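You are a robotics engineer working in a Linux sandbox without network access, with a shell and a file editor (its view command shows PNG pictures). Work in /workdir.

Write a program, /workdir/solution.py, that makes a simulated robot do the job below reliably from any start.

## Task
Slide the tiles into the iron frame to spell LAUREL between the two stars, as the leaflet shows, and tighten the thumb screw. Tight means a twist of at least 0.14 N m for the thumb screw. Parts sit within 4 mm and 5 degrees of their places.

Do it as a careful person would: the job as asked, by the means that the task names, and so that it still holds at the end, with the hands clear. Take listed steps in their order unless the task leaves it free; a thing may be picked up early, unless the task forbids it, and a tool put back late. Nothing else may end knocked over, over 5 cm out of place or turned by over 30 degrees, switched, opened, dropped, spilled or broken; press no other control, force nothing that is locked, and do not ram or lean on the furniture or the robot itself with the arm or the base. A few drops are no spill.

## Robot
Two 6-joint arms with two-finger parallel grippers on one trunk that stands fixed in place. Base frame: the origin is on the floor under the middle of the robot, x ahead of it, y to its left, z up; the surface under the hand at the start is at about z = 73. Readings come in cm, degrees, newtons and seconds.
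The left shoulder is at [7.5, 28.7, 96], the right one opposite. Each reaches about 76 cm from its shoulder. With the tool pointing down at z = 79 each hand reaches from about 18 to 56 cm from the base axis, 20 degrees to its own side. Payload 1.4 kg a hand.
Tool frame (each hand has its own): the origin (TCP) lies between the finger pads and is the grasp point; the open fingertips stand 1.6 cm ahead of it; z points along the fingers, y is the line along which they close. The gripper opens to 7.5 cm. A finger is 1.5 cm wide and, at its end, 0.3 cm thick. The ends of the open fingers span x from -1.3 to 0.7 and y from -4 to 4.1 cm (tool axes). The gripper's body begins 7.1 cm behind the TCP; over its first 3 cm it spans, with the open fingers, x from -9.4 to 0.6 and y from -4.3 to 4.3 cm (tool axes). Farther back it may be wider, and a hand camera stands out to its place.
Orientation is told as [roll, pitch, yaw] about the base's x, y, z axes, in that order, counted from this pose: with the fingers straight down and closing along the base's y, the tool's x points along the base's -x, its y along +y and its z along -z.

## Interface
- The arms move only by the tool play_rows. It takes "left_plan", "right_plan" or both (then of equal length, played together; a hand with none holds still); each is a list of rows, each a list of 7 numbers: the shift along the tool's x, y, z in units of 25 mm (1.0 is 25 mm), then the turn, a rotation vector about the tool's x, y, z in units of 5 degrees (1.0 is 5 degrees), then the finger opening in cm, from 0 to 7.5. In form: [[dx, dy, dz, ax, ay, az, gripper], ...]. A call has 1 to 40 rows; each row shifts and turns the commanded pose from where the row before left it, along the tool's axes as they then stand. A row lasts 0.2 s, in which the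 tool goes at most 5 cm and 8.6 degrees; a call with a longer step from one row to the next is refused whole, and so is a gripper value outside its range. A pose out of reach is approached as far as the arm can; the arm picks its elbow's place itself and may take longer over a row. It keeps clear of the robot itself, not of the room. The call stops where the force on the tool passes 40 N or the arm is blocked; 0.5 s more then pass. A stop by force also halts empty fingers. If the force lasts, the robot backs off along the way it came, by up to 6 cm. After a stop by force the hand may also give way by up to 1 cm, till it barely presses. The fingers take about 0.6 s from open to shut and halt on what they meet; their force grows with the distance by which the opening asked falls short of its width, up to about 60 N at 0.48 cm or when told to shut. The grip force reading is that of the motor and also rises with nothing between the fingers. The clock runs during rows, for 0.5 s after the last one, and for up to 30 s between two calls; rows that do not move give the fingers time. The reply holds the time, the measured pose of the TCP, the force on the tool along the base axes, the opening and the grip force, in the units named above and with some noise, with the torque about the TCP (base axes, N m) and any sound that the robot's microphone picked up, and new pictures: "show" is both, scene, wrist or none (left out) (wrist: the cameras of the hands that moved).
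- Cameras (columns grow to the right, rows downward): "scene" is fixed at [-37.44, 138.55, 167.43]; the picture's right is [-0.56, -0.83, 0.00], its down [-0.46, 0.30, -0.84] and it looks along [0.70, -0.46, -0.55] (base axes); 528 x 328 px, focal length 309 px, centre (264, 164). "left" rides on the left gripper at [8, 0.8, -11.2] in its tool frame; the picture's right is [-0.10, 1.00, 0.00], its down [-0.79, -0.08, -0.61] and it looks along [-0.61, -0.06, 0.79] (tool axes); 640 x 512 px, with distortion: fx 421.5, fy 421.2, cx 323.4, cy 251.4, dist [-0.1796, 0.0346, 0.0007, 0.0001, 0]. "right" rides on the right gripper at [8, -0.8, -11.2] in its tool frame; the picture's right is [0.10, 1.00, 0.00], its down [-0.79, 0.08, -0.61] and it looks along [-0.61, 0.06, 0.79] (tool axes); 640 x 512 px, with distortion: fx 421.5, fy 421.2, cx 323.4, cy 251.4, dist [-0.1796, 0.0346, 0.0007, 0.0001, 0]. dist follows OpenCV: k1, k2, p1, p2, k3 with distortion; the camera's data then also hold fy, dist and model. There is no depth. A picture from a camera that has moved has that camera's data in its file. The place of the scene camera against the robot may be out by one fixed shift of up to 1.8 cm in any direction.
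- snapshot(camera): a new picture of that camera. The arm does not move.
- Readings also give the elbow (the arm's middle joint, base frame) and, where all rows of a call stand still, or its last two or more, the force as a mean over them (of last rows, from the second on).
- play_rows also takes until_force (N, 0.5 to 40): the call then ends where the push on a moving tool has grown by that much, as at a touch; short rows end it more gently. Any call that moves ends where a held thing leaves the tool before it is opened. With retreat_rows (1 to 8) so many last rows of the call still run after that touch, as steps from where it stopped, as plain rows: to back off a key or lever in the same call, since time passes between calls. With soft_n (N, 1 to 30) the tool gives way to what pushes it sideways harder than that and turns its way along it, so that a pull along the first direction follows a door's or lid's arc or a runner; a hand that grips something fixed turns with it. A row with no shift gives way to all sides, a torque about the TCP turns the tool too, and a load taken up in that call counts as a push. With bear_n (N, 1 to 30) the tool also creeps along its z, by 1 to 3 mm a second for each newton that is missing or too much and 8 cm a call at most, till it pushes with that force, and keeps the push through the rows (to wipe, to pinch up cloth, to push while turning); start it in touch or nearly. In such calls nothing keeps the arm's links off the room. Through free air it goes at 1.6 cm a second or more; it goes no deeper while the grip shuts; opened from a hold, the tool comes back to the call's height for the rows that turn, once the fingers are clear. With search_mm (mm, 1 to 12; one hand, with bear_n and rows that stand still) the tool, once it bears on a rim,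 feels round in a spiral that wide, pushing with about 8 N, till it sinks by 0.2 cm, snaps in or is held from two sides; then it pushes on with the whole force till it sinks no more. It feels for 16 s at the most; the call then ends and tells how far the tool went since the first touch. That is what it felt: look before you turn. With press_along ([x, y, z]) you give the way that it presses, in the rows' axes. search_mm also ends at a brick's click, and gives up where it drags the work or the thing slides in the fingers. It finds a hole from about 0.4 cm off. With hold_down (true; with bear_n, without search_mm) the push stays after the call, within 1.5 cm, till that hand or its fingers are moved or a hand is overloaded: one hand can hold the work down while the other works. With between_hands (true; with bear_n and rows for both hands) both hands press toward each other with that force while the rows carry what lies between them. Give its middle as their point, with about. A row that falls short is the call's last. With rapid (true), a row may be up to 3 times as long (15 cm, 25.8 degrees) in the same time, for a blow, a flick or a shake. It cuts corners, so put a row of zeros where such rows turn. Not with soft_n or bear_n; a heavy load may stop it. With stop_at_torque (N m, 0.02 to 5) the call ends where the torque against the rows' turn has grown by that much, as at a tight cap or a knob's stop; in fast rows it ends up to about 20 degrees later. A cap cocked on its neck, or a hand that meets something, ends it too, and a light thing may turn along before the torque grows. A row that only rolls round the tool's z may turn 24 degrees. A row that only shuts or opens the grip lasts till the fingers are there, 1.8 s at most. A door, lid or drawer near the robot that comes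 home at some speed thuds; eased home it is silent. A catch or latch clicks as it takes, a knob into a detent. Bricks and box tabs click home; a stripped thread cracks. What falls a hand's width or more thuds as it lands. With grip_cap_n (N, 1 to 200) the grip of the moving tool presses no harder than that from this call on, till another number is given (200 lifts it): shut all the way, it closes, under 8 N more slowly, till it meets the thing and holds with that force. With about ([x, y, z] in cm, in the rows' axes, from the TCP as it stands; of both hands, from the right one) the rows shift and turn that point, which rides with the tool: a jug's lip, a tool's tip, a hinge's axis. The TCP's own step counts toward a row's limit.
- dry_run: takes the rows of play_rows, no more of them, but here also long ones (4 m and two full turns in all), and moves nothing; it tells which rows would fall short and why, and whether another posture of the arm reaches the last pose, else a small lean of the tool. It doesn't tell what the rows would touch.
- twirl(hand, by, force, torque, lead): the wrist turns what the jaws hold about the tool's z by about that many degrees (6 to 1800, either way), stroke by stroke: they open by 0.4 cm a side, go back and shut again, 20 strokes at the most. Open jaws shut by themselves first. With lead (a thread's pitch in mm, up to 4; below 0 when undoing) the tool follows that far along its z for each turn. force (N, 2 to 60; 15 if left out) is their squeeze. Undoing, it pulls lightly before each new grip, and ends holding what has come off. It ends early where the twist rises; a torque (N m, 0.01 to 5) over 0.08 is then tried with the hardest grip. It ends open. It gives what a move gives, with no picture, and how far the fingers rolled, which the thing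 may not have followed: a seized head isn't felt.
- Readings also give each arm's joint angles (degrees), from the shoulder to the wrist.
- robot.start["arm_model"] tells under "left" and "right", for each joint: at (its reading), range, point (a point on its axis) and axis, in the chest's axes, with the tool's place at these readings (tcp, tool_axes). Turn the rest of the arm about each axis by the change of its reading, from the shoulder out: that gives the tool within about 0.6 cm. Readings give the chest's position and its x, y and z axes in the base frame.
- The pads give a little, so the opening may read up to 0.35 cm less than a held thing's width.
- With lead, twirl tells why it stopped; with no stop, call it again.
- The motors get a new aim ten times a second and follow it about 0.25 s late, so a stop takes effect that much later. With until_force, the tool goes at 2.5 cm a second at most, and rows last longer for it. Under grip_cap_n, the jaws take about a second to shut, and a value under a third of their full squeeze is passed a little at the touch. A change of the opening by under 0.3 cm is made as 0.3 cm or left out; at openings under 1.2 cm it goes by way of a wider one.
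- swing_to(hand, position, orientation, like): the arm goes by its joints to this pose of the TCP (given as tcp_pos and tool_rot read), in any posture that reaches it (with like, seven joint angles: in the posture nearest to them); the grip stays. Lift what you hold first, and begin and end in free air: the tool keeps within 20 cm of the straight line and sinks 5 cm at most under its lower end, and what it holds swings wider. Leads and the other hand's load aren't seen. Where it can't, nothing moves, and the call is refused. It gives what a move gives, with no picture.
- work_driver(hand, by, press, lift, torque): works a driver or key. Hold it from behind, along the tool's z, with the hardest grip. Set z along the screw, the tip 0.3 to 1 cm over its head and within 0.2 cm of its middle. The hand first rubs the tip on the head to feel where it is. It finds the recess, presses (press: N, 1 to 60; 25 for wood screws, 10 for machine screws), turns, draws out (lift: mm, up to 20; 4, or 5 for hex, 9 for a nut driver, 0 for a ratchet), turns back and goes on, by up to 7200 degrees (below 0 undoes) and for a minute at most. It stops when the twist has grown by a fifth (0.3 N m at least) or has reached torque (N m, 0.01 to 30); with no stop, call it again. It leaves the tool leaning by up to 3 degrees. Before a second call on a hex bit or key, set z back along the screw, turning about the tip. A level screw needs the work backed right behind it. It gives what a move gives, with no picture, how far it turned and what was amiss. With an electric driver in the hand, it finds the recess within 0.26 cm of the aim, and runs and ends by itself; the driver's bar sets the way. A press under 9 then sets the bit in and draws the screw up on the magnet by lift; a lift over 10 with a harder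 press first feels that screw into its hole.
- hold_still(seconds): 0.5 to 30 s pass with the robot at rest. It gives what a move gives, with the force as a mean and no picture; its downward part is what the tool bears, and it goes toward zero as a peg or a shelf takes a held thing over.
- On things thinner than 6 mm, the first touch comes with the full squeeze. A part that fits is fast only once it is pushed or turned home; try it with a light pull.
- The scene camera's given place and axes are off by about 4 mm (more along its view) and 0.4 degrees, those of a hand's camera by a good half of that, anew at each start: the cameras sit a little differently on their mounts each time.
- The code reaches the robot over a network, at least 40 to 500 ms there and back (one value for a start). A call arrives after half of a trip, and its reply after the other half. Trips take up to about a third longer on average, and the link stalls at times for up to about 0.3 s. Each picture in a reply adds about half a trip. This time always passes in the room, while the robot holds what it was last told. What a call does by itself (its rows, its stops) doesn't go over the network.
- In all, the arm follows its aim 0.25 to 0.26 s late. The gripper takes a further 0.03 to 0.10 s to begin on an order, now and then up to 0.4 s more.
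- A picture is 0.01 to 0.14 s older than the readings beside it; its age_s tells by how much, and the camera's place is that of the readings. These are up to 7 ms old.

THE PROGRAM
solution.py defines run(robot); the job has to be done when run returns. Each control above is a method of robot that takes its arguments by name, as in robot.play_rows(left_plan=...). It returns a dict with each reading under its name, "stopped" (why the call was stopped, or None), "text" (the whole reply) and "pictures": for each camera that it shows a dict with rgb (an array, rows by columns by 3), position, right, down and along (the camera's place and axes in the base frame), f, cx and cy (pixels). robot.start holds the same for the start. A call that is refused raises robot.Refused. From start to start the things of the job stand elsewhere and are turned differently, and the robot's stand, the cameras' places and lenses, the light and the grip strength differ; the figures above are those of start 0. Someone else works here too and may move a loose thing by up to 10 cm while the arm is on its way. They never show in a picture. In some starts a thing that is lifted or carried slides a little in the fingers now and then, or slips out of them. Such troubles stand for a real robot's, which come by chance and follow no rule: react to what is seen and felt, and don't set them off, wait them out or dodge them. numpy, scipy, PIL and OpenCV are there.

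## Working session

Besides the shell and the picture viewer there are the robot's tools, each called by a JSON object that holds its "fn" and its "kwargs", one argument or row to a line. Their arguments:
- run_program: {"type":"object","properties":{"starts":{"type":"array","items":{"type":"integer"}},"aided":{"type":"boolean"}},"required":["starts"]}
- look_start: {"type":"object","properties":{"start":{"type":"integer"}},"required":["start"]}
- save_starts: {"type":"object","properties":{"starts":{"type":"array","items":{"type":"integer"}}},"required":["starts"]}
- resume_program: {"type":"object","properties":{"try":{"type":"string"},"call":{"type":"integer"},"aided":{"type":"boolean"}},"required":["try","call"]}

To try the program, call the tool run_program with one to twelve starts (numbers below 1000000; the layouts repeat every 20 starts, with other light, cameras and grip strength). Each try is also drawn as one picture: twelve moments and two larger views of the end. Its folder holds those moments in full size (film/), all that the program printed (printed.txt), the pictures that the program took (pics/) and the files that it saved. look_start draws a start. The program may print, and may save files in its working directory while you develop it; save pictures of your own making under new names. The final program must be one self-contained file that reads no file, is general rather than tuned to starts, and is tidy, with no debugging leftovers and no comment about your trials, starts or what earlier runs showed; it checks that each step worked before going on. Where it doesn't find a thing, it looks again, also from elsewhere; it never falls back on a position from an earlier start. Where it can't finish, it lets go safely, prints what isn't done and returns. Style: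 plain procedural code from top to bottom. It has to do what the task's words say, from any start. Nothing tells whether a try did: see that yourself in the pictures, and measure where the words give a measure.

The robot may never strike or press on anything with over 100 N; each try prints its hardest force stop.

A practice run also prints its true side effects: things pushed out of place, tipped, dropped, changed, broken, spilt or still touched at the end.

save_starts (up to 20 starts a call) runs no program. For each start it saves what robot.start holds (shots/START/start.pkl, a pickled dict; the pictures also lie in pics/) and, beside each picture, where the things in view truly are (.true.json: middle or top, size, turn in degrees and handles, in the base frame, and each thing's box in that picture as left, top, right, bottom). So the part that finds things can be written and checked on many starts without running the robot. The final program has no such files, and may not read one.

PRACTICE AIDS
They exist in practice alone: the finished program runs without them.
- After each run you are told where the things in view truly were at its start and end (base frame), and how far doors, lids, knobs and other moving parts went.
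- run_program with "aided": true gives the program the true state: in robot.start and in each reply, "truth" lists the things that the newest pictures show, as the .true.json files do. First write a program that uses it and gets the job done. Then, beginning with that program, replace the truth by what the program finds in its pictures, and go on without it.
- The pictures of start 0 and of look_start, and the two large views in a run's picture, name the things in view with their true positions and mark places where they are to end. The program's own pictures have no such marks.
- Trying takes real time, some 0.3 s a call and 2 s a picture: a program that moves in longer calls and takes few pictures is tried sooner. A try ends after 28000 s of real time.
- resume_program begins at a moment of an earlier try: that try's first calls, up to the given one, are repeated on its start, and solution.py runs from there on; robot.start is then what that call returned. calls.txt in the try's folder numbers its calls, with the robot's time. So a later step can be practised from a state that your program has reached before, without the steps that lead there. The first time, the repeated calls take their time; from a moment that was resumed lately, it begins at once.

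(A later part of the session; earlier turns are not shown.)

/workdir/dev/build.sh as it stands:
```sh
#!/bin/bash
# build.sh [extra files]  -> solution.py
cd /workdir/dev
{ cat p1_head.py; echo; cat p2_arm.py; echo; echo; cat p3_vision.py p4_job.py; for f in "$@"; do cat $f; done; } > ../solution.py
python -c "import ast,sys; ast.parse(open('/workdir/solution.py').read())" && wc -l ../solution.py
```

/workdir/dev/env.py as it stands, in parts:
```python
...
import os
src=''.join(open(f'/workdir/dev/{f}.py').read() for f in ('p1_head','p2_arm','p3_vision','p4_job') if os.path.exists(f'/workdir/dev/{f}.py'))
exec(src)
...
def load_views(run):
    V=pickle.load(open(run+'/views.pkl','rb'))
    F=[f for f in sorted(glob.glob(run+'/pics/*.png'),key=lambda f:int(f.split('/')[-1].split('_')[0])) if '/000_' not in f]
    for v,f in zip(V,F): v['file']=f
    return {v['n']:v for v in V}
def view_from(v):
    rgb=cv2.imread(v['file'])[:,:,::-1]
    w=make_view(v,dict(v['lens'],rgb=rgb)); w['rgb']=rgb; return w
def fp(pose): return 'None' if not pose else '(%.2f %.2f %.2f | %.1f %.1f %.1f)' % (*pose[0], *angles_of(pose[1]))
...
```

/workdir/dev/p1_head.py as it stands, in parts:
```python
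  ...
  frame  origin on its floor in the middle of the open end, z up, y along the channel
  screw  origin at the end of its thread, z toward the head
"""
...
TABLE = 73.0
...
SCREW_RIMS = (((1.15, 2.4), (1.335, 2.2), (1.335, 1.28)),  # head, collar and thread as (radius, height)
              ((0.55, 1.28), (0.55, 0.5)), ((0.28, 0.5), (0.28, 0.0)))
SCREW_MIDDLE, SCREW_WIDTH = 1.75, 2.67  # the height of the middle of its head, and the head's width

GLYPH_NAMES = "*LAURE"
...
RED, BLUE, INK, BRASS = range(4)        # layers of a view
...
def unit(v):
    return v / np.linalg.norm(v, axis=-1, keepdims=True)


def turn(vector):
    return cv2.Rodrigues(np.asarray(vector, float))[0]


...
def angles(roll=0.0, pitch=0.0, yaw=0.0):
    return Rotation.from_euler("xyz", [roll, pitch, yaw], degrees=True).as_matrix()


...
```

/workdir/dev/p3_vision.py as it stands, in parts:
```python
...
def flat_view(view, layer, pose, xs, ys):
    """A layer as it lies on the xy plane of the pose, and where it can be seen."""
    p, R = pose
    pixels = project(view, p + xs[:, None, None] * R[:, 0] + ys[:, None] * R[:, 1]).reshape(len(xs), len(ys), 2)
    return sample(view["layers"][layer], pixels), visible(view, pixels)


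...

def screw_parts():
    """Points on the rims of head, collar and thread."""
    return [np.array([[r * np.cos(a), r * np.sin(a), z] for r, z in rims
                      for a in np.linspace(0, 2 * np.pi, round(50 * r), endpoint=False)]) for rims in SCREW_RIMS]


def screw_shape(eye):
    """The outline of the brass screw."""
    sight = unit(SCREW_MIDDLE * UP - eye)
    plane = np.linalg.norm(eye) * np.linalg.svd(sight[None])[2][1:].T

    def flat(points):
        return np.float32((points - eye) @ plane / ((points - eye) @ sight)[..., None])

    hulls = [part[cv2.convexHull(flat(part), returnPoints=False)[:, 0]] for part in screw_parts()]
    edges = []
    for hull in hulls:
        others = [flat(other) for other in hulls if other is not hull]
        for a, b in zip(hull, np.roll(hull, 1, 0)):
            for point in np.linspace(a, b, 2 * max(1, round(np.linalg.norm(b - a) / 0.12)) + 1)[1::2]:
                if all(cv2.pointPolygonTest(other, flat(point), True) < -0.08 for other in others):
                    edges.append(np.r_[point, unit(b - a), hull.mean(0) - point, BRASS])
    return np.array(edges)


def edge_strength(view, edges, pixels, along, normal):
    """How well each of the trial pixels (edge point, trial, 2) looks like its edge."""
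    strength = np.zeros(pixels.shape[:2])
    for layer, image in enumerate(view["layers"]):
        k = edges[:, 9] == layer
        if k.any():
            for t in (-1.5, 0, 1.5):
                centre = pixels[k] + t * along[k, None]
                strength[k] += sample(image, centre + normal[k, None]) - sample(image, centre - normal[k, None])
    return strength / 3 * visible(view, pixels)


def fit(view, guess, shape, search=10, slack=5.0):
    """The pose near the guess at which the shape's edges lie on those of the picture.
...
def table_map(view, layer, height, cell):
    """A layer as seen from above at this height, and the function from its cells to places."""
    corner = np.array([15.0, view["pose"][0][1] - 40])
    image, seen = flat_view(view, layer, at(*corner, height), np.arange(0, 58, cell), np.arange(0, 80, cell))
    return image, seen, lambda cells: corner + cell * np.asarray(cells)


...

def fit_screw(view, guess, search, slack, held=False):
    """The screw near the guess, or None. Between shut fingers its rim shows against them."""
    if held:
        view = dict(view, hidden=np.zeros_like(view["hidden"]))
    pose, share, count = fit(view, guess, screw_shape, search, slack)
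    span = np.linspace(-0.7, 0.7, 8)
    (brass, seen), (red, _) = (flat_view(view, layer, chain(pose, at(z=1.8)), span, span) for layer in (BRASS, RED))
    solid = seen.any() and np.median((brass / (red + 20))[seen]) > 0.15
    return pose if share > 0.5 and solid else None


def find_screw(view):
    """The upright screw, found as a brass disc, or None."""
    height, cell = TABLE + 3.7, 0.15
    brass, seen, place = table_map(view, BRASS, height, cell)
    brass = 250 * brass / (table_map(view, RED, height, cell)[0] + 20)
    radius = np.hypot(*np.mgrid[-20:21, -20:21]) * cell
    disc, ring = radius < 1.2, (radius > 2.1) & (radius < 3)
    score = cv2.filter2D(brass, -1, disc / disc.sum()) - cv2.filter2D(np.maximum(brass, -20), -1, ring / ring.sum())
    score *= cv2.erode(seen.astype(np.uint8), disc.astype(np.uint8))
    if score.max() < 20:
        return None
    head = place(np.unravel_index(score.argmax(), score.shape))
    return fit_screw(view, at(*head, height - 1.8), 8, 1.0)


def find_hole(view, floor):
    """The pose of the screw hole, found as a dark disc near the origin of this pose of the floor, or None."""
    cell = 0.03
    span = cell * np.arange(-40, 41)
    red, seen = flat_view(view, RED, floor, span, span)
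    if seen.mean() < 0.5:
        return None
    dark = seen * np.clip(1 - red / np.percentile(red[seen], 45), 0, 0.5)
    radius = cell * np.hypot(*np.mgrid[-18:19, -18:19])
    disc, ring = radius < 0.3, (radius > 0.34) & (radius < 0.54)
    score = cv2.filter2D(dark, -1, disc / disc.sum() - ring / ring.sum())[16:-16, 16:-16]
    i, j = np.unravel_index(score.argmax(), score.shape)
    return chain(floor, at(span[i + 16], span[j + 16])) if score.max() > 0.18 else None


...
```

```bash
cd /workdir/dev && cp p3_vision.py /tmp/p3_old.py && cp p4_job.py /tmp/p4_old.py && python - <<'E'
s=open('p3_vision.py').read()
a=s.index('def screw_parts():'); b=s.index('def edge_strength')
s=s[:a]+'''def screw_parts():
    """Points on the rims of head, collar and thread."""
    return [np.array([[r * np.cos(a), r * np.sin(a), z - SCREW_LENGTH] for r, z in rims
                      for a in np.linspace(0, 2 * np.pi, round(50 * r), endpoint=False)]) for rims in SCREW_RIMS]


def across(sight):
    """Two axes at right angles to the line of sight, as columns."""
    return np.linalg.svd(sight[None])[2][1:].T


def flatten(points, eye, plane):
    """Where the eye sees the points on the plane through the origin that faces it."""
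    return np.float32(points @ plane / (1 - points @ eye / (eye @ eye))[..., None])


def screw_shape(eye):
    """The outline of the brass screw."""
    plane = across(eye)
    hulls = [part[cv2.convexHull(flatten(part, eye, plane), returnPoints=False)[:, 0]] for part in screw_parts()]
    edges = []
    for hull in hulls:
        others = [flatten(other, eye, plane) for other in hulls if other is not hull]
        for a, b in zip(hull, np.roll(hull, 1, 0)):
            for point in np.linspace(a, b, 2 * max(1, round(np.linalg.norm(b - a) / 0.12)) + 1)[1::2]:
                if all(cv2.pointPolygonTest(other, flatten(point, eye, plane), True) < -0.08 for other in others):
                    edges.append(np.r_[point, unit(b - a), hull.mean(0) - point, BRASS])
    return np.array(edges)


'''+s[b:]
a=s.index('def fit_screw('); b=s.index('def find_hole')
s=s[:a]+'''def fit_screw(view, guess, search, slack, held=False):
    """The screw near the guess, or None. Between shut fingers its rim shows against them."""
    if held:
        view = dict(view, hidden=np.zeros_like(view["hidden"]))
    (p, R), share, _ = fit(view, guess, screw_shape, search, slack)
    span = np.linspace(-0.5, 0.5, 6)
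    brass = brass_on(view, (p, across(p - view["pose"][0])), span)
    if share < 0.45 or brass.mean() < 0.5:
        return None
    return p, turn(np.cross(guess[1][:, 2], R[:, 2])) @ guess[1]


def brass_on(view, pose, span):
    """A square of the pose's xy plane with 1 for brass, -1 for anything else and 0 where it is hidden."""
    (brass, seen), (red, _) = (flat_view(view, layer, pose, span, span) for layer in (BRASS, RED))
    return np.float32(seen * np.clip((brass / (red + 20) - 0.17) / 0.06, -1, 1))


def spot_screw(view):
    """Roughly where the screw's head is, found as a brass disc, or None."""
    height, cell = TABLE + 3, 0.15
    brass, seen, place = table_map(view, BRASS, height, cell)
    brass = 250 * brass / (table_map(view, RED, height, cell)[0] + 20)
    radius = np.hypot(*np.mgrid[-20:21, -20:21]) * cell
    disc, ring = radius < 1.2, (radius > 2.1) & (radius < 3)
    score = cv2.filter2D(brass, -1, disc / disc.sum()) - cv2.filter2D(np.maximum(brass, -20), -1, ring / ring.sum())
    score *= cv2.erode(seen.astype(np.uint8), disc.astype(np.uint8))
    return np.r_[place(np.unravel_index(score.argmax(), score.shape)), height] if score.max() > 20 else None


def find_screw(view, near, votes=0.0):
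    """The screw near this place, however it rests, as (pose, votes) or None.

    Each way of resting gets as its votes the area of brass that its outline covers.
    Those of earlier pictures from other sides are added to them.
    """
    cell, eye = 0.1, view["pose"][0] - near
    plane, parts = across(eye), screw_parts()
    brass = brass_on(view, (near, plane), cell * np.arange(-50, 51))
    matches = []
    for R in (angles(pitch=tilt, yaw=yaw) for tilt, yaw in SCREW_RESTS):
        tries = []
        for size in 1.04 ** np.arange(-6, 7):
            cover = np.zeros((57, 57), np.uint8)
            for part in parts:
                corners = 28 + size * flatten(part @ R.T, eye / size, plane)[:, ::-1] / cell
                cv2.fillConvexPoly(cover, cv2.convexHull(np.int32(16 * corners)), 255, cv2.LINE_AA, 4)
            _, area, _, (j, i) = cv2.minMaxLoc(cv2.matchTemplate(brass, np.float32(cover / 255), cv2.TM_CCORR))
            tries.append((area * (cell / size) ** 0 * cell ** 2, view["pose"][0] + (plane @ [i - 22, j - 22] * cell - eye) / size))
        area, place = max(tries, key=lambda match: match[0])
        matches.append((area, (place, R)))
    votes = votes + np.array([area for area, _ in matches])
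    screw = fit_screw(view, matches[np.argmax(votes)][1], 4, 6.0)
    return (screw, votes) if screw and TABLE - 1.5 < screw[0][2] < TABLE + 6.5 else None


'''.replace(' * (cell / size) ** 0','')+s[b:]
open('p3_vision.py','w').write(s)
s=open('p1_head.py').read()
s=s.replace('''SCREW_MIDDLE, SCREW_WIDTH = 1.75, 2.67  # the height of the middle of its head, and the head's width
''','''SCREW_LENGTH, SCREW_WIDTH = 1.75, 2.67  # from its tip to the middle of its head, and across the head
SCREW_RESTS = [(0, 0), (180, 0)] + [(tilt, yaw) for tilt in (51, 90) for yaw in range(0, 360, 15)]
''').replace("origin at the end of its thread, z toward the head","origin in the middle of its head, z away from its tip")
open('p1_head.py','w').write(s)
s=open('env.py').read()
s=s.replace("'p4_job')","'p4_job','p5_screw','p6_run')")
open('env.py','w').write(s)
s=open('build.sh').read()
s=s.replace("p3_vision.py p4_job.py;","p3_vision.py p4_job.py p5_screw.py p6_run.py;")
open('build.sh','w').write(s)
E
cat > /tmp/a.py <<'E'
exec(open('/workdir/dev/env.py').read())
import collections
for run in ('014_start0','014_start1','014_start12','015_start0','018_start12','020_start12','022_start12','026_start12'):
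    V=load_views('/workdir/runs/'+run); k=0
    for n,v in V.items():
        tt=[(t['centre'],t['tilt']) for t in (v['truth'] or []) if t['name']=='thumb screw']
        if run[:3]=='014' and v['by']!='scan': continue
        if v['width']<3 or k>5: continue
        k+=1
        w=view_from(v); t0=time.time(); near=spot_screw(w); r=None if near is None else find_screw(w,near)
        top='' if not r else ' '.join('%s:%.2f'%(SCREW_RESTS[i],r[1][i]) for i in np.argsort(-r[1])[:4])
        print(run,n,v['by'],tt,near,fp(r and r[0]),top,'%.1fs'%(time.time()-t0))
E
python /tmp/a.py
```

```text
014_start0 8 scan [([64.4, -19.0, 76.1], 0)] None None  0.1s
014_start0 11 scan [([64.4, -19.0, 76.1], 0)] [ 65.85 -18.87  76.  ] (65.49 -18.98 76.38 | -177.2 83.0 12.2) (90, 195):5.39 (0, 0):5.39 (90, 180):5.37 (90, 0):5.37 0.4s
014_start0 199 scan [([64.4, -19.0, 76.1], 0)] None None  0.0s
014_start1 8 scan [([64.4, -14.0, 76.1], 0)] [ 67.65 -16.11  76.  ] (70.89 -19.96 73.58 | 2.6 59.3 165.3) (51, 165):5.03 (51, 150):5.01 (51, 105):4.97 (0, 0):4.96 0.4s
014_start1 11 scan [([64.4, -14.0, 76.1], 0)] [ 63.3  -14.29  76.  ] (64.84 -13.75 74.66 | -179.2 85.3 14.2) (90, 195):4.58 (51, 165):4.54 (90, 15):4.54 (51, 225):4.53 0.4s
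014_start1 227 scan [] [57.9  34.71 76.  ] None  0.4s
014_start1 250 scan [([64.4, -14.0, 76.1], 0)] [ 65.55 -14.45  76.  ] (70.34 -19.80 71.94 | 2.8 55.4 165.2) (51, 165):4.73 (51, 150):4.73 (51, 105):4.68 (0, 0):4.68 0.4s
014_start1 253 scan [([64.4, -14.0, 76.1], 0)] [ 65.7  -13.74  76.  ] (65.93 -13.65 75.96 | -179.9 83.9 14.9) (90, 195):4.87 (0, 0):4.87 (90, 15):4.83 (51, 225):4.82 0.4s
014_start1 256 scan [([64.4, -14.0, 76.1], 0)] [65.25 40.52 76.  ] None  0.4s
014_start12 8 scan [([64.4, -24.0, 76.1], 0)] [55.95 26.21 76.  ] None  0.4s
014_start12 11 scan [([64.4, -24.0, 76.1], 0)] [ 65.55 -24.48  76.  ] (65.50 -24.48 76.17 | -180.0 83.8 -0.0) (90, 180):5.78 (90, 0):5.74 (51, 150):5.73 (51, 210):5.73 0.4s
014_start12 28 scan [([64.4, -24.0, 76.1], 0)] [ 54.9 -23.9  76. ] None  0.4s
014_start12 206 scan [([64.4, -24.0, 76.1], 0)] [58.65 26.66 76.  ] None  0.4s
014_start12 209 scan [([64.4, -24.0, 76.1], 0)] [ 64.8  -25.08  76.  ] (65.25 -25.04 75.77 | -179.1 85.2 -0.9) (90, 180):5.69 (0, 0):5.68 (51, 150):5.62 (90, 0):5.62 0.4s
014_start12 212 scan [([64.4, -24.0, 76.1], 0)] [ 66.6  -23.47  76.  ] (71.64 -28.04 72.22 | 0.9 56.0 165.1) (51, 165):4.77 (51, 105):4.75 (51, 150):4.74 (90, 135):4.73 0.4s
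015_start0 2 see [([64.4, -19.0, 76.1], 0)] [ 65.1  -19.14  76.  ] (64.54 -19.22 76.82 | -0.7 2.0 -0.0) (0, 0):4.99 (51, 165):4.74 (51, 225):4.73 (51, 15):4.73 0.4s
015_start0 4 see [([64.4, -19.0, 76.1], 0)] [ 65.1  -18.76  76.  ] (64.40 -18.98 76.82 | 0.1 2.3 0.0) (0, 0):3.37 (51, 15):3.21 (51, 225):3.16 (51, 165):3.16 0.5s
015_start0 6 see [([64.4, -19.0, 76.1], 0)] [ 65.4  -18.57  76.  ] (64.46 -18.85 76.90 | -0.9 1.9 -0.0) (0, 0):3.25 (51, 15):3.06 (51, 165):3.03 (90, 345):3.03 0.4s
018_start12 9 measure [([47.1, -14.4, 76.5], 90)] [ 47.55 -15.22  76.  ] (46.95 -14.64 76.87 | 176.5 89.8 -101.5) (90, 75):5.11 (90, 90):5.09 (90, 270):5.08 (51, 120):5.07 0.4s
018_start12 12 measure [([47.1, -14.4, 76.5], 90)] [ 55.5  -30.58  76.  ] None  0.4s
020_start12 2 see [([64.4, -24.0, 76.1], 0)] [ 64.95 -24.    76.  ] (64.51 -24.17 76.82 | -1.5 2.0 -0.0) (0, 0):5.32 (51, 225):5.09 (51, 165):5.07 (51, 180):5.05 0.5s
022_start12 2 see [([64.4, -24.0, 76.1], 0)] [ 65.1  -24.12  76.  ] (64.49 -24.29 76.84 | -0.9 2.5 -0.0) (0, 0):5.15 (51, 15):4.85 (51, 165):4.85 (51, 210):4.85 0.4s
022_start12 4 see [([64.4, -24.0, 76.1], 0)] [ 65.4  -23.97  76.  ] (64.50 -24.11 76.80 | -1.0 1.9 -0.0) (0, 0):4.07 (51, 15):3.84 (90, 45):3.76 (90, 345):3.75 0.4s
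022_start12 6 see [([64.4, -24.0, 76.1], 0)] [ 65.25 -23.77  76.  ] (64.48 -23.93 76.79 | -1.0 1.7 -0.0) (0, 0):4.15 (51, 15):3.97 (90, 165):3.90 (90, 345):3.89 0.4s
022_start12 8 see [([64.4, -24.0, 76.1], 0)] [ 65.25 -23.74  76.  ] (64.50 -23.89 76.78 | -0.8 1.9 -0.0) (0, 0):3.99 (51, 15):3.79 (90, 345):3.73 (90, 165):3.73 0.4s
026_start12 3 see [([46.8, -13.2, 76.2], 0)] [ 46.05 -10.38  76.  ] (46.80 -13.37 79.07 | -4.3 50.2 -105.0) (51, 255):9.14 (51, 315):9.13 (51, 270):9.12 (51, 300):9.12 0.4s
026_start12 5 see [([46.8, -13.2, 76.2], 0)] [ 46.95 -14.44  76.  ] (46.64 -13.39 74.36 | -4.6 -0.4 0.0) (0, 0):4.11 (51, 315):4.08 (51, 270):4.07 (51, 255):4.06 0.4s
026_start12 7 see [([46.8, -13.2, 76.2], 0)] [ 46.35 -13.2   76.  ] (46.38 -13.28 76.32 | -4.1 -0.9 0.0) (0, 0):5.39 (90, 285):5.32 (51, 270):5.30 (51, 240):5.29 0.4s
026_start12 14 see [([46.8, -13.2, 76.2], 0)] [ 46.35 -12.15  76.  ] (46.73 -12.69 76.34 | 0.2 48.5 -45.0) (51, 315):6.12 (51, 300):6.09 (0, 0):6.08 (51, 270):6.07 0.4s
026_start12 16 see [([46.8, -13.2, 76.2], 0)] [ 46.5  -12.67  76.  ] (46.50 -13.54 76.67 | -4.9 -1.3 0.1) (0, 0):5.99 (90, 285):5.88 (51, 300):5.84 (51, 285):5.84 0.4s
026_start12 18 see [([46.8, -13.2, 76.2], 0)] [ 46.65 -12.84  76.  ] (46.76 -13.78 76.69 | -6.1 -0.8 0.0) (0, 0):6.06 (90, 285):5.96 (51, 315):5.94 (51, 300):5.93 0.4s
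```

```bash
cd /workdir/dev && ls -la && cat build.sh && cat p1_head.py && cat p2_arm.py
```

```text
total 144
drwxr-xr-x 2 agent agent  4096 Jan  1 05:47 .
drwxr-xr-x 7 agent agent  4096 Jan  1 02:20 ..
-rw-r--r-- 1 agent agent   787 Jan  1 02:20 base.py
-rwxr-xr-x 1 agent agent   320 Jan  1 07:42 build.sh
-rw-r--r-- 1 agent agent   619 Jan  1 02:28 cam.py
-rw-r--r-- 1 agent agent   552 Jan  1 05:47 crops.py
-rw-r--r-- 1 agent agent  1975 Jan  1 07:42 env.py
-rw-r--r-- 1 agent agent  1290 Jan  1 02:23 kin.py
-rw-r--r-- 1 agent agent   636 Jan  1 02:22 mont.py
-rw-r--r-- 1 agent agent  3641 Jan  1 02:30 motion0.py
-rw-r--r-- 1 agent agent   476 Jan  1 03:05 moves.py
-rw-r--r-- 1 agent agent  4417 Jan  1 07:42 p1_head.py
-rw-r--r-- 1 agent agent  7635 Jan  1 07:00 p2_arm.py
-rw-r--r-- 1 agent agent 20334 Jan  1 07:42 p3_vision.py
-rw-r--r-- 1 agent agent 15358 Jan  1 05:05 p4_job.py
-rw-r--r-- 1 agent agent   455 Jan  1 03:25 pics.py
-rw-r--r-- 1 agent agent  1873 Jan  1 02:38 refine.py
-rw-r--r-- 1 agent agent  3319 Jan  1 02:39 refine2.py
-rw-r--r-- 1 agent agent   756 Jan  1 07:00 resume.py
-rw-r--r-- 1 agent agent  4727 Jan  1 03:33 tail.py
-rw-r--r-- 1 agent agent  1932 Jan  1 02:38 test_v.py
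-rw-r--r-- 1 agent agent  1319 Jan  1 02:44 test_v2.py
-rw-r--r-- 1 agent agent  9395 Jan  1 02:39 vision0.py
-rw-r--r-- 1 agent agent  1074 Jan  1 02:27 zoom.py
#!/bin/bash
# build.sh [extra files]  -> solution.py
cd /workdir/dev
{ cat p1_head.py; echo; cat p2_arm.py; echo; echo; cat p3_vision.py p4_job.py p5_screw.py p6_run.py; for f in "$@"; do cat $f; done; } > ../solution.py
python -c "import ast,sys; ast.parse(open('/workdir/solution.py').read())" && wc -l ../solution.py
"""Slide the tiles of the house sign into the iron frame and tighten the thumb screw.

Lengths are in cm. A pose is (place, axes) in the base frame. The readings are some degrees off,
so each close move is steered by the hand camera, which sees fingers and work in one picture.

Own axes of the things:
  hand   origin between the lowest corners of the fingertips, z up the fingers, x away from the camera
  tile   origin in the middle of its face, z out of the face, x toward the top of the letter
  frame  origin on its floor in the middle of the open end, z up, y along the channel
  screw  origin in the middle of its head, z away from its tip
"""
import cv2
import numpy as np
from scipy.spatial.transform import Rotation

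SIGN = "*LAUREL*"
TABLE = 73.0
TILE_LENGTH, TILE_WIDTH, TILE_THICKNESS = 7.5, 3.5, 0.7
CHANNEL_LENGTH = 29.85
BAY_LENGTH = 5.4                        # the part of the channel that has no lips
HOLE = np.array([0.0, 1.11, 0.0])
SCREW_RIMS = (((1.15, 2.4), (1.335, 2.2), (1.335, 1.28)),  # head, collar and thread as (radius, height)
              ((0.55, 1.28), (0.55, 0.5)), ((0.28, 0.5), (0.28, 0.0)))
SCREW_LENGTH, SCREW_WIDTH = 1.75, 2.67  # from its tip to the middle of its head, and across the head
SCREW_RESTS = [(0, 0), (180, 0)] + [(tilt, yaw) for tilt in (51, 90) for yaw in range(0, 360, 15)]

GLYPH_NAMES = "*LAURE"
GLYPHS = """
............ .+++++...... .....++..... .++++...+++. .++++++..... .+++++++++..
............ .+###++..... ....+##+.... ++###+..+#+. .+######+... ++########+.
.....++..... ..###....... ....+##+.... .+##+....++. .+##+.+##+.. ..###....++.
.....++..... ..###....... ....+###.... .+##+....++. .+##+..##+.. ..###....++.
....+##+.... ..###....... ...+++##+... .+##+....++. .+##+..+#+.. ..###.......
....+##+.... ..###....... ...+++##+... .+##+....++. .+##+..+#+.. ..###...+...
..++#++#++.. ..###....... ...++.##+... .+##+....++. .+##+.+##+.. ..###+++#...
+####..####+ ..###....... ..++..+##... .+##+....++. .+###+##+... ..#######...
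..++#++#++.. ..###....... ..+#+++##+.. .+##+....++. .+##+###.... ..###+.+#...
....+##+.... ..###....... ..+#+++##+.. .+##+....++. .+##++##+... ..###...+...
....+##+.... ..###.....++ ..++...+##.. .+##+....++. .+##+.+##... ..###.....+.
.....++..... ..###.....++ .++....+##+. ..##+...+#.. .+##+.+##+.. ..###.....++
.....++..... .+###....+#+ .++....+##+. ..+##+++#+.. .+##+..+##.. ..###+...+#+
............ ++#########. +##+...+###+ ...+####+... +###++.+##+. ++#########+
............ .++++++++++. .++....++++. .....++..... .++++...+++. .++++++++++.
"""

AHEAD, LEFT, UP = np.eye(3)
JOINTS = [0, 1, 3, 4, 5, 6]             # the third of the seven readings is no joint
FLIP = np.diag([-1.0, 1.0, -1.0])       # hand axes in tool axes
FINGERTIP = np.array([0.55, 0.0, 1.6])  # hand origin in the tool frame
PIVOT = np.array([8.0, 0.0, -11.2])     # the point of the tool frame that the readings place best
STAND_FRONT, STAND_TOP = 19.4, 89.0     # a hand camera has to stay ahead of this x or above this z
WIDE = 7.5
CLEAR = TABLE + 7                       # empty fingers pass over everything at this height
CARRY = TABLE + 4.9                     # fingertip height at which a held tile passes over everything
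TILE_SQUEEZE = 30
NOSE_DOWN = 6                           # degrees by which a tile's far end leads into the channel
PUSH_OPENING = TILE_WIDTH + 0.9
RED, BLUE, INK, BRASS = range(4)        # layers of a view


# ---------------------------------------------------------------- poses

def unit(v):
    return v / np.linalg.norm(v, axis=-1, keepdims=True)


def turn(vector):
    return cv2.Rodrigues(np.asarray(vector, float))[0]


def turn_of(R):
    return Rotation.from_matrix(R).as_rotvec()


def angles(roll=0.0, pitch=0.0, yaw=0.0):
    return Rotation.from_euler("xyz", [roll, pitch, yaw], degrees=True).as_matrix()


def angles_of(R):
    return Rotation.from_matrix(R).as_euler("xyz", degrees=True)


def tilt_of(R):
    return np.degrees(np.arccos(np.clip(R[2, 2], -1, 1)))


def at(x=0.0, y=0.0, z=0.0, roll=0.0, pitch=0.0, yaw=0.0):
    return np.array([x, y, z], float), angles(roll, pitch, yaw)


def chain(*poses):
    p, R = poses[0]
    for p1, R1 in poses[1:]:
        p, R = p + R @ p1, R @ R1
    return p, R


def undo(pose):
    return -pose[1].T @ pose[0], pose[1].T


def seen_from(origin, pose):
    return chain(undo(origin), pose)


def shifted(pose, by):
    return pose[0] + by, pose[1]


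# ---------------------------------------------------------------- arms

def new_arm(robot, hand):
    start, model = robot.start, robot.start["arm_model"][hand]
    limits = np.array(model["range"])[JOINTS]
    arm = dict(robot=robot, hand=hand, side=1 if hand == "left" else -1, model=model,
               low=limits[:, 0] + 0.5, high=limits[:, 1] - 0.5,
               chest=np.array(start["chest position"]),
               tool=Rotation.from_matrix(np.array(model["tool_axes"]).T).as_matrix(),
               lag=np.outer([-1, 1], [0.2, 0.9, 0.4, 0.3, 0.25, 0.25]),  # degrees, going down and up
               bend=np.eye(3), levelled=False, grip=WIDE)
    take_readings(arm, start)
    picture = start["pictures"][hand]
    axes = Rotation.from_matrix(np.array([picture[k] for k in ("right", "down", "along")]).T)
    arm["mount"] = seen_from(arm["pose"], (np.array(picture["position"]), axes.as_matrix()))
    reset_aim(arm)
    return arm


def forward(arm, q):
    """The TCP's pose and its Jacobian at the joint angles q."""
    model, R, origin = arm["model"], np.eye(3), arm["chest"]
    axes, points = [], []
    for angle, j in zip(q, JOINTS):
        axis, point = unit(np.array(model["axis"][j])), np.array(model["point"][j])
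        axes.append(R @ axis)
        points.append(R @ point + origin)
        step = turn(axis * np.radians(angle - model["at"][j]))
        origin, R = R @ (point - step @ point) + origin, R @ step
    p, axes = R @ model["tcp"] + origin, np.array(axes)
    return (p, R @ arm["tool"]), np.vstack([np.cross(axes, p - np.array(points)).T, 20 * axes.T])


def inverse(arm, tcp, q):
    """The joint angles nearest to q that give this TCP pose, and by how much they miss it."""
    for _ in range(40):
        (p, R), J = forward(arm, q)
        miss = np.r_[tcp[0] - p, 20 * turn_of(tcp[1] @ R.T)]
        if np.linalg.norm(miss) < 0.003:
            break
        step = np.degrees(np.linalg.solve(J.T @ J + 0.2 * np.eye(6), J.T @ miss))
        q = np.clip(q + step * min(1, 20 / np.abs(step).max()), arm["low"], arm["high"])
    return q, np.linalg.norm(miss)


def tcp_for(arm, pose):
    """The reading at which the hand truly has this pose."""
    true_axes = pose[1] @ FLIP
    axes = arm["bend"].T @ true_axes
    return pose[0] + true_axes @ (PIVOT - FINGERTIP) - axes @ PIVOT, axes


def in_reach(arm, *poses, elbow=30):
    """Whether the hand can take all these poses: clear of the stand, the elbow this much bent, no joint at its end."""
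    for pose in poses:
        camera = chain(pose, arm["mount"])[0]
        if pose[0][0] < STAND_FRONT + 4 or (camera[0] < STAND_FRONT and camera[2] < STAND_TOP):
            return False
        q, miss = inverse(arm, tcp_for(arm, pose), np.array([0.0, 45, 70, 45, 90, 0]))
        if miss > 0.05 or q[2] < elbow or min((q - arm["low"]).min(), (arm["high"] - q).min()) < 4:
            return False
    return True


def take_readings(arm, reply):
    hand = arm["hand"]
    p, R = arm["tcp"] = np.array(reply[hand + "_tcp_pos"]), angles(*reply[hand + "_tool_rot"]) @ FLIP
    true_axes = arm["bend"] @ R
    arm["pose"] = p + R @ PIVOT + true_axes @ (FINGERTIP - PIVOT), true_axes @ FLIP
    arm["q"] = inverse(arm, (p, R), np.array(reply[hand + "_joint angles"])[JOINTS])[0]
    arm["width"], arm["reply"] = reply[hand + "_width"], reply


def reset_aim(arm):
    """Make the commanded pose known again by commanding the one that the arm has."""
    hand, reply = arm["hand"], arm["reply"]
    arm["aim"] = arm["tcp"]
    try:
        take_readings(arm, arm["robot"].swing_to(hand=hand, position=reply[hand + "_tcp_pos"],
                                                 orientation=reply[hand + "_tool_rot"],
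                                                 like=reply[hand + "_joint angles"]))
    except arm["robot"].Refused:
        pass


def play(arm, rows, **options):
    """Play rows of any number. True if they ran to their end."""
    for first in range(0, len(rows), 40):
        plan = [[float(v) for v in row] for row in rows[first:first + 40]]
        take_readings(arm, arm["robot"].play_rows(**{arm["hand"] + "_plan": plan}, **options))
        if arm["reply"]["stopped"] or "out of reach" in arm["reply"]["text"]:
            stopped = arm["reply"]["stopped"]
            reset_aim(arm)
            return not stopped and first + 40 >= len(rows)
    return True


def move(arm, *poses, pace=2.5, touching=False, **options):
    """Take the hand through the poses on straight lines, at up to pace cm a row.

    Friction keeps each joint behind its command, so the command leads it by that lag,
    which is learnt from the moves in free air. True if the move was not stopped.
    """
    q = reached = start = arm["q"]
    way, rows = np.zeros(6), []
    corners = [np.r_[p, angles_of(R)] for p, R in (arm["pose"], *poses)]
    for a, b in zip(corners, corners[1:]):
        count = 1 + int(np.ceil(1.5 * max(np.linalg.norm((b - a)[:3]) / pace, np.linalg.norm((b - a)[3:]) / 6)))
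        for share in (1 - np.cos(np.pi * np.arange(1, count + 1) / count)) / 2:
            q = inverse(arm, tcp_for(arm, at(*(a + share * (b - a)))), q)[0]
            moves = np.abs(q - reached) > 0.04
            way, reached = np.where(moves, np.sign(q - reached), way), np.where(moves, q, reached)
            led = np.clip(q + arm["lag"].mean(0) + way * np.diff(arm["lag"], axis=0)[0] / 2, arm["low"], arm["high"])
            rows += rows_to(arm, forward(arm, led)[0])
    aim = arm["aim"]
    done = play(arm, rows, **options)
    if arm["aim"] is aim and not touching:
        for j in np.flatnonzero(way * (arm["q"] - start) > 0.3):
            k = int(way[j] > 0)
            arm["lag"][k, j] += 0.25 * np.clip(led[j] - arm["q"][j] - arm["lag"][k, j], -0.6, 0.6)
    return done


def creep(arm, goal, tolerance=0.04):
    """Bring the hand to a pose close by more exactly than one move can.

    Each joint's command is raised by what the joint still lacks, until it gets over its friction.
    """
    target = inverse(arm, tcp_for(arm, goal), arm["q"])[0]
    for _ in range(10):
        if np.linalg.norm(goal[0] - arm["pose"][0]) < tolerance:
            return
        way = np.sign(target - arm["q"]) * (np.abs(target - arm["q"]) > 0.02)
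        lead = inverse(arm, arm["aim"], arm["q"])[0] - arm["q"]
        least = arm["lag"].mean(0) + 0.3 * way * np.diff(arm["lag"], axis=0)[0]
        lead = np.where(way * (least - lead) > 0, least, lead)
        if not play(arm, rows_to(arm, forward(arm, target + lead)[0])):
            return


def rows_to(arm, tcp):
    """The rows, mostly one, that take the commanded pose to tcp."""
    shift, R = seen_from(arm["aim"], tcp)
    swing = turn_of(R)
    count = 1 + int(max(np.linalg.norm(shift) / 4.8, np.degrees(np.linalg.norm(swing)) / 8.4))
    arm["aim"] = tcp
    return [[*(turn(swing * k / count).T @ shift / count / 2.5), *(np.degrees(swing) / count / 5), arm["grip"]]
            for k in range(count)]


def set_grip(arm, opening, **options):
    arm["grip"] = opening
    play(arm, [[0] * 6 + [opening]] * 3, **options)


def travel(arm, goal, height, pace=3.0):
    """Go up until the fingertips are at least this high, then across, then down to the goal."""
    way = [shifted(pose, UP * (height - pose[0][2])) for pose in (arm["pose"], goal) if pose[0][2] < height - 0.2]
    return move(arm, *way, goal, pace=pace)


def rise(arm, by):
    return move(arm, shifted(arm["pose"], by * UP), pace=1.0)


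def park(arm):
    home = at(24, 28 * arm["side"], TABLE + 17)
    if np.linalg.norm(arm["pose"][0] - home[0]) > 3:
        travel(arm, home, CLEAR, pace=4)
```

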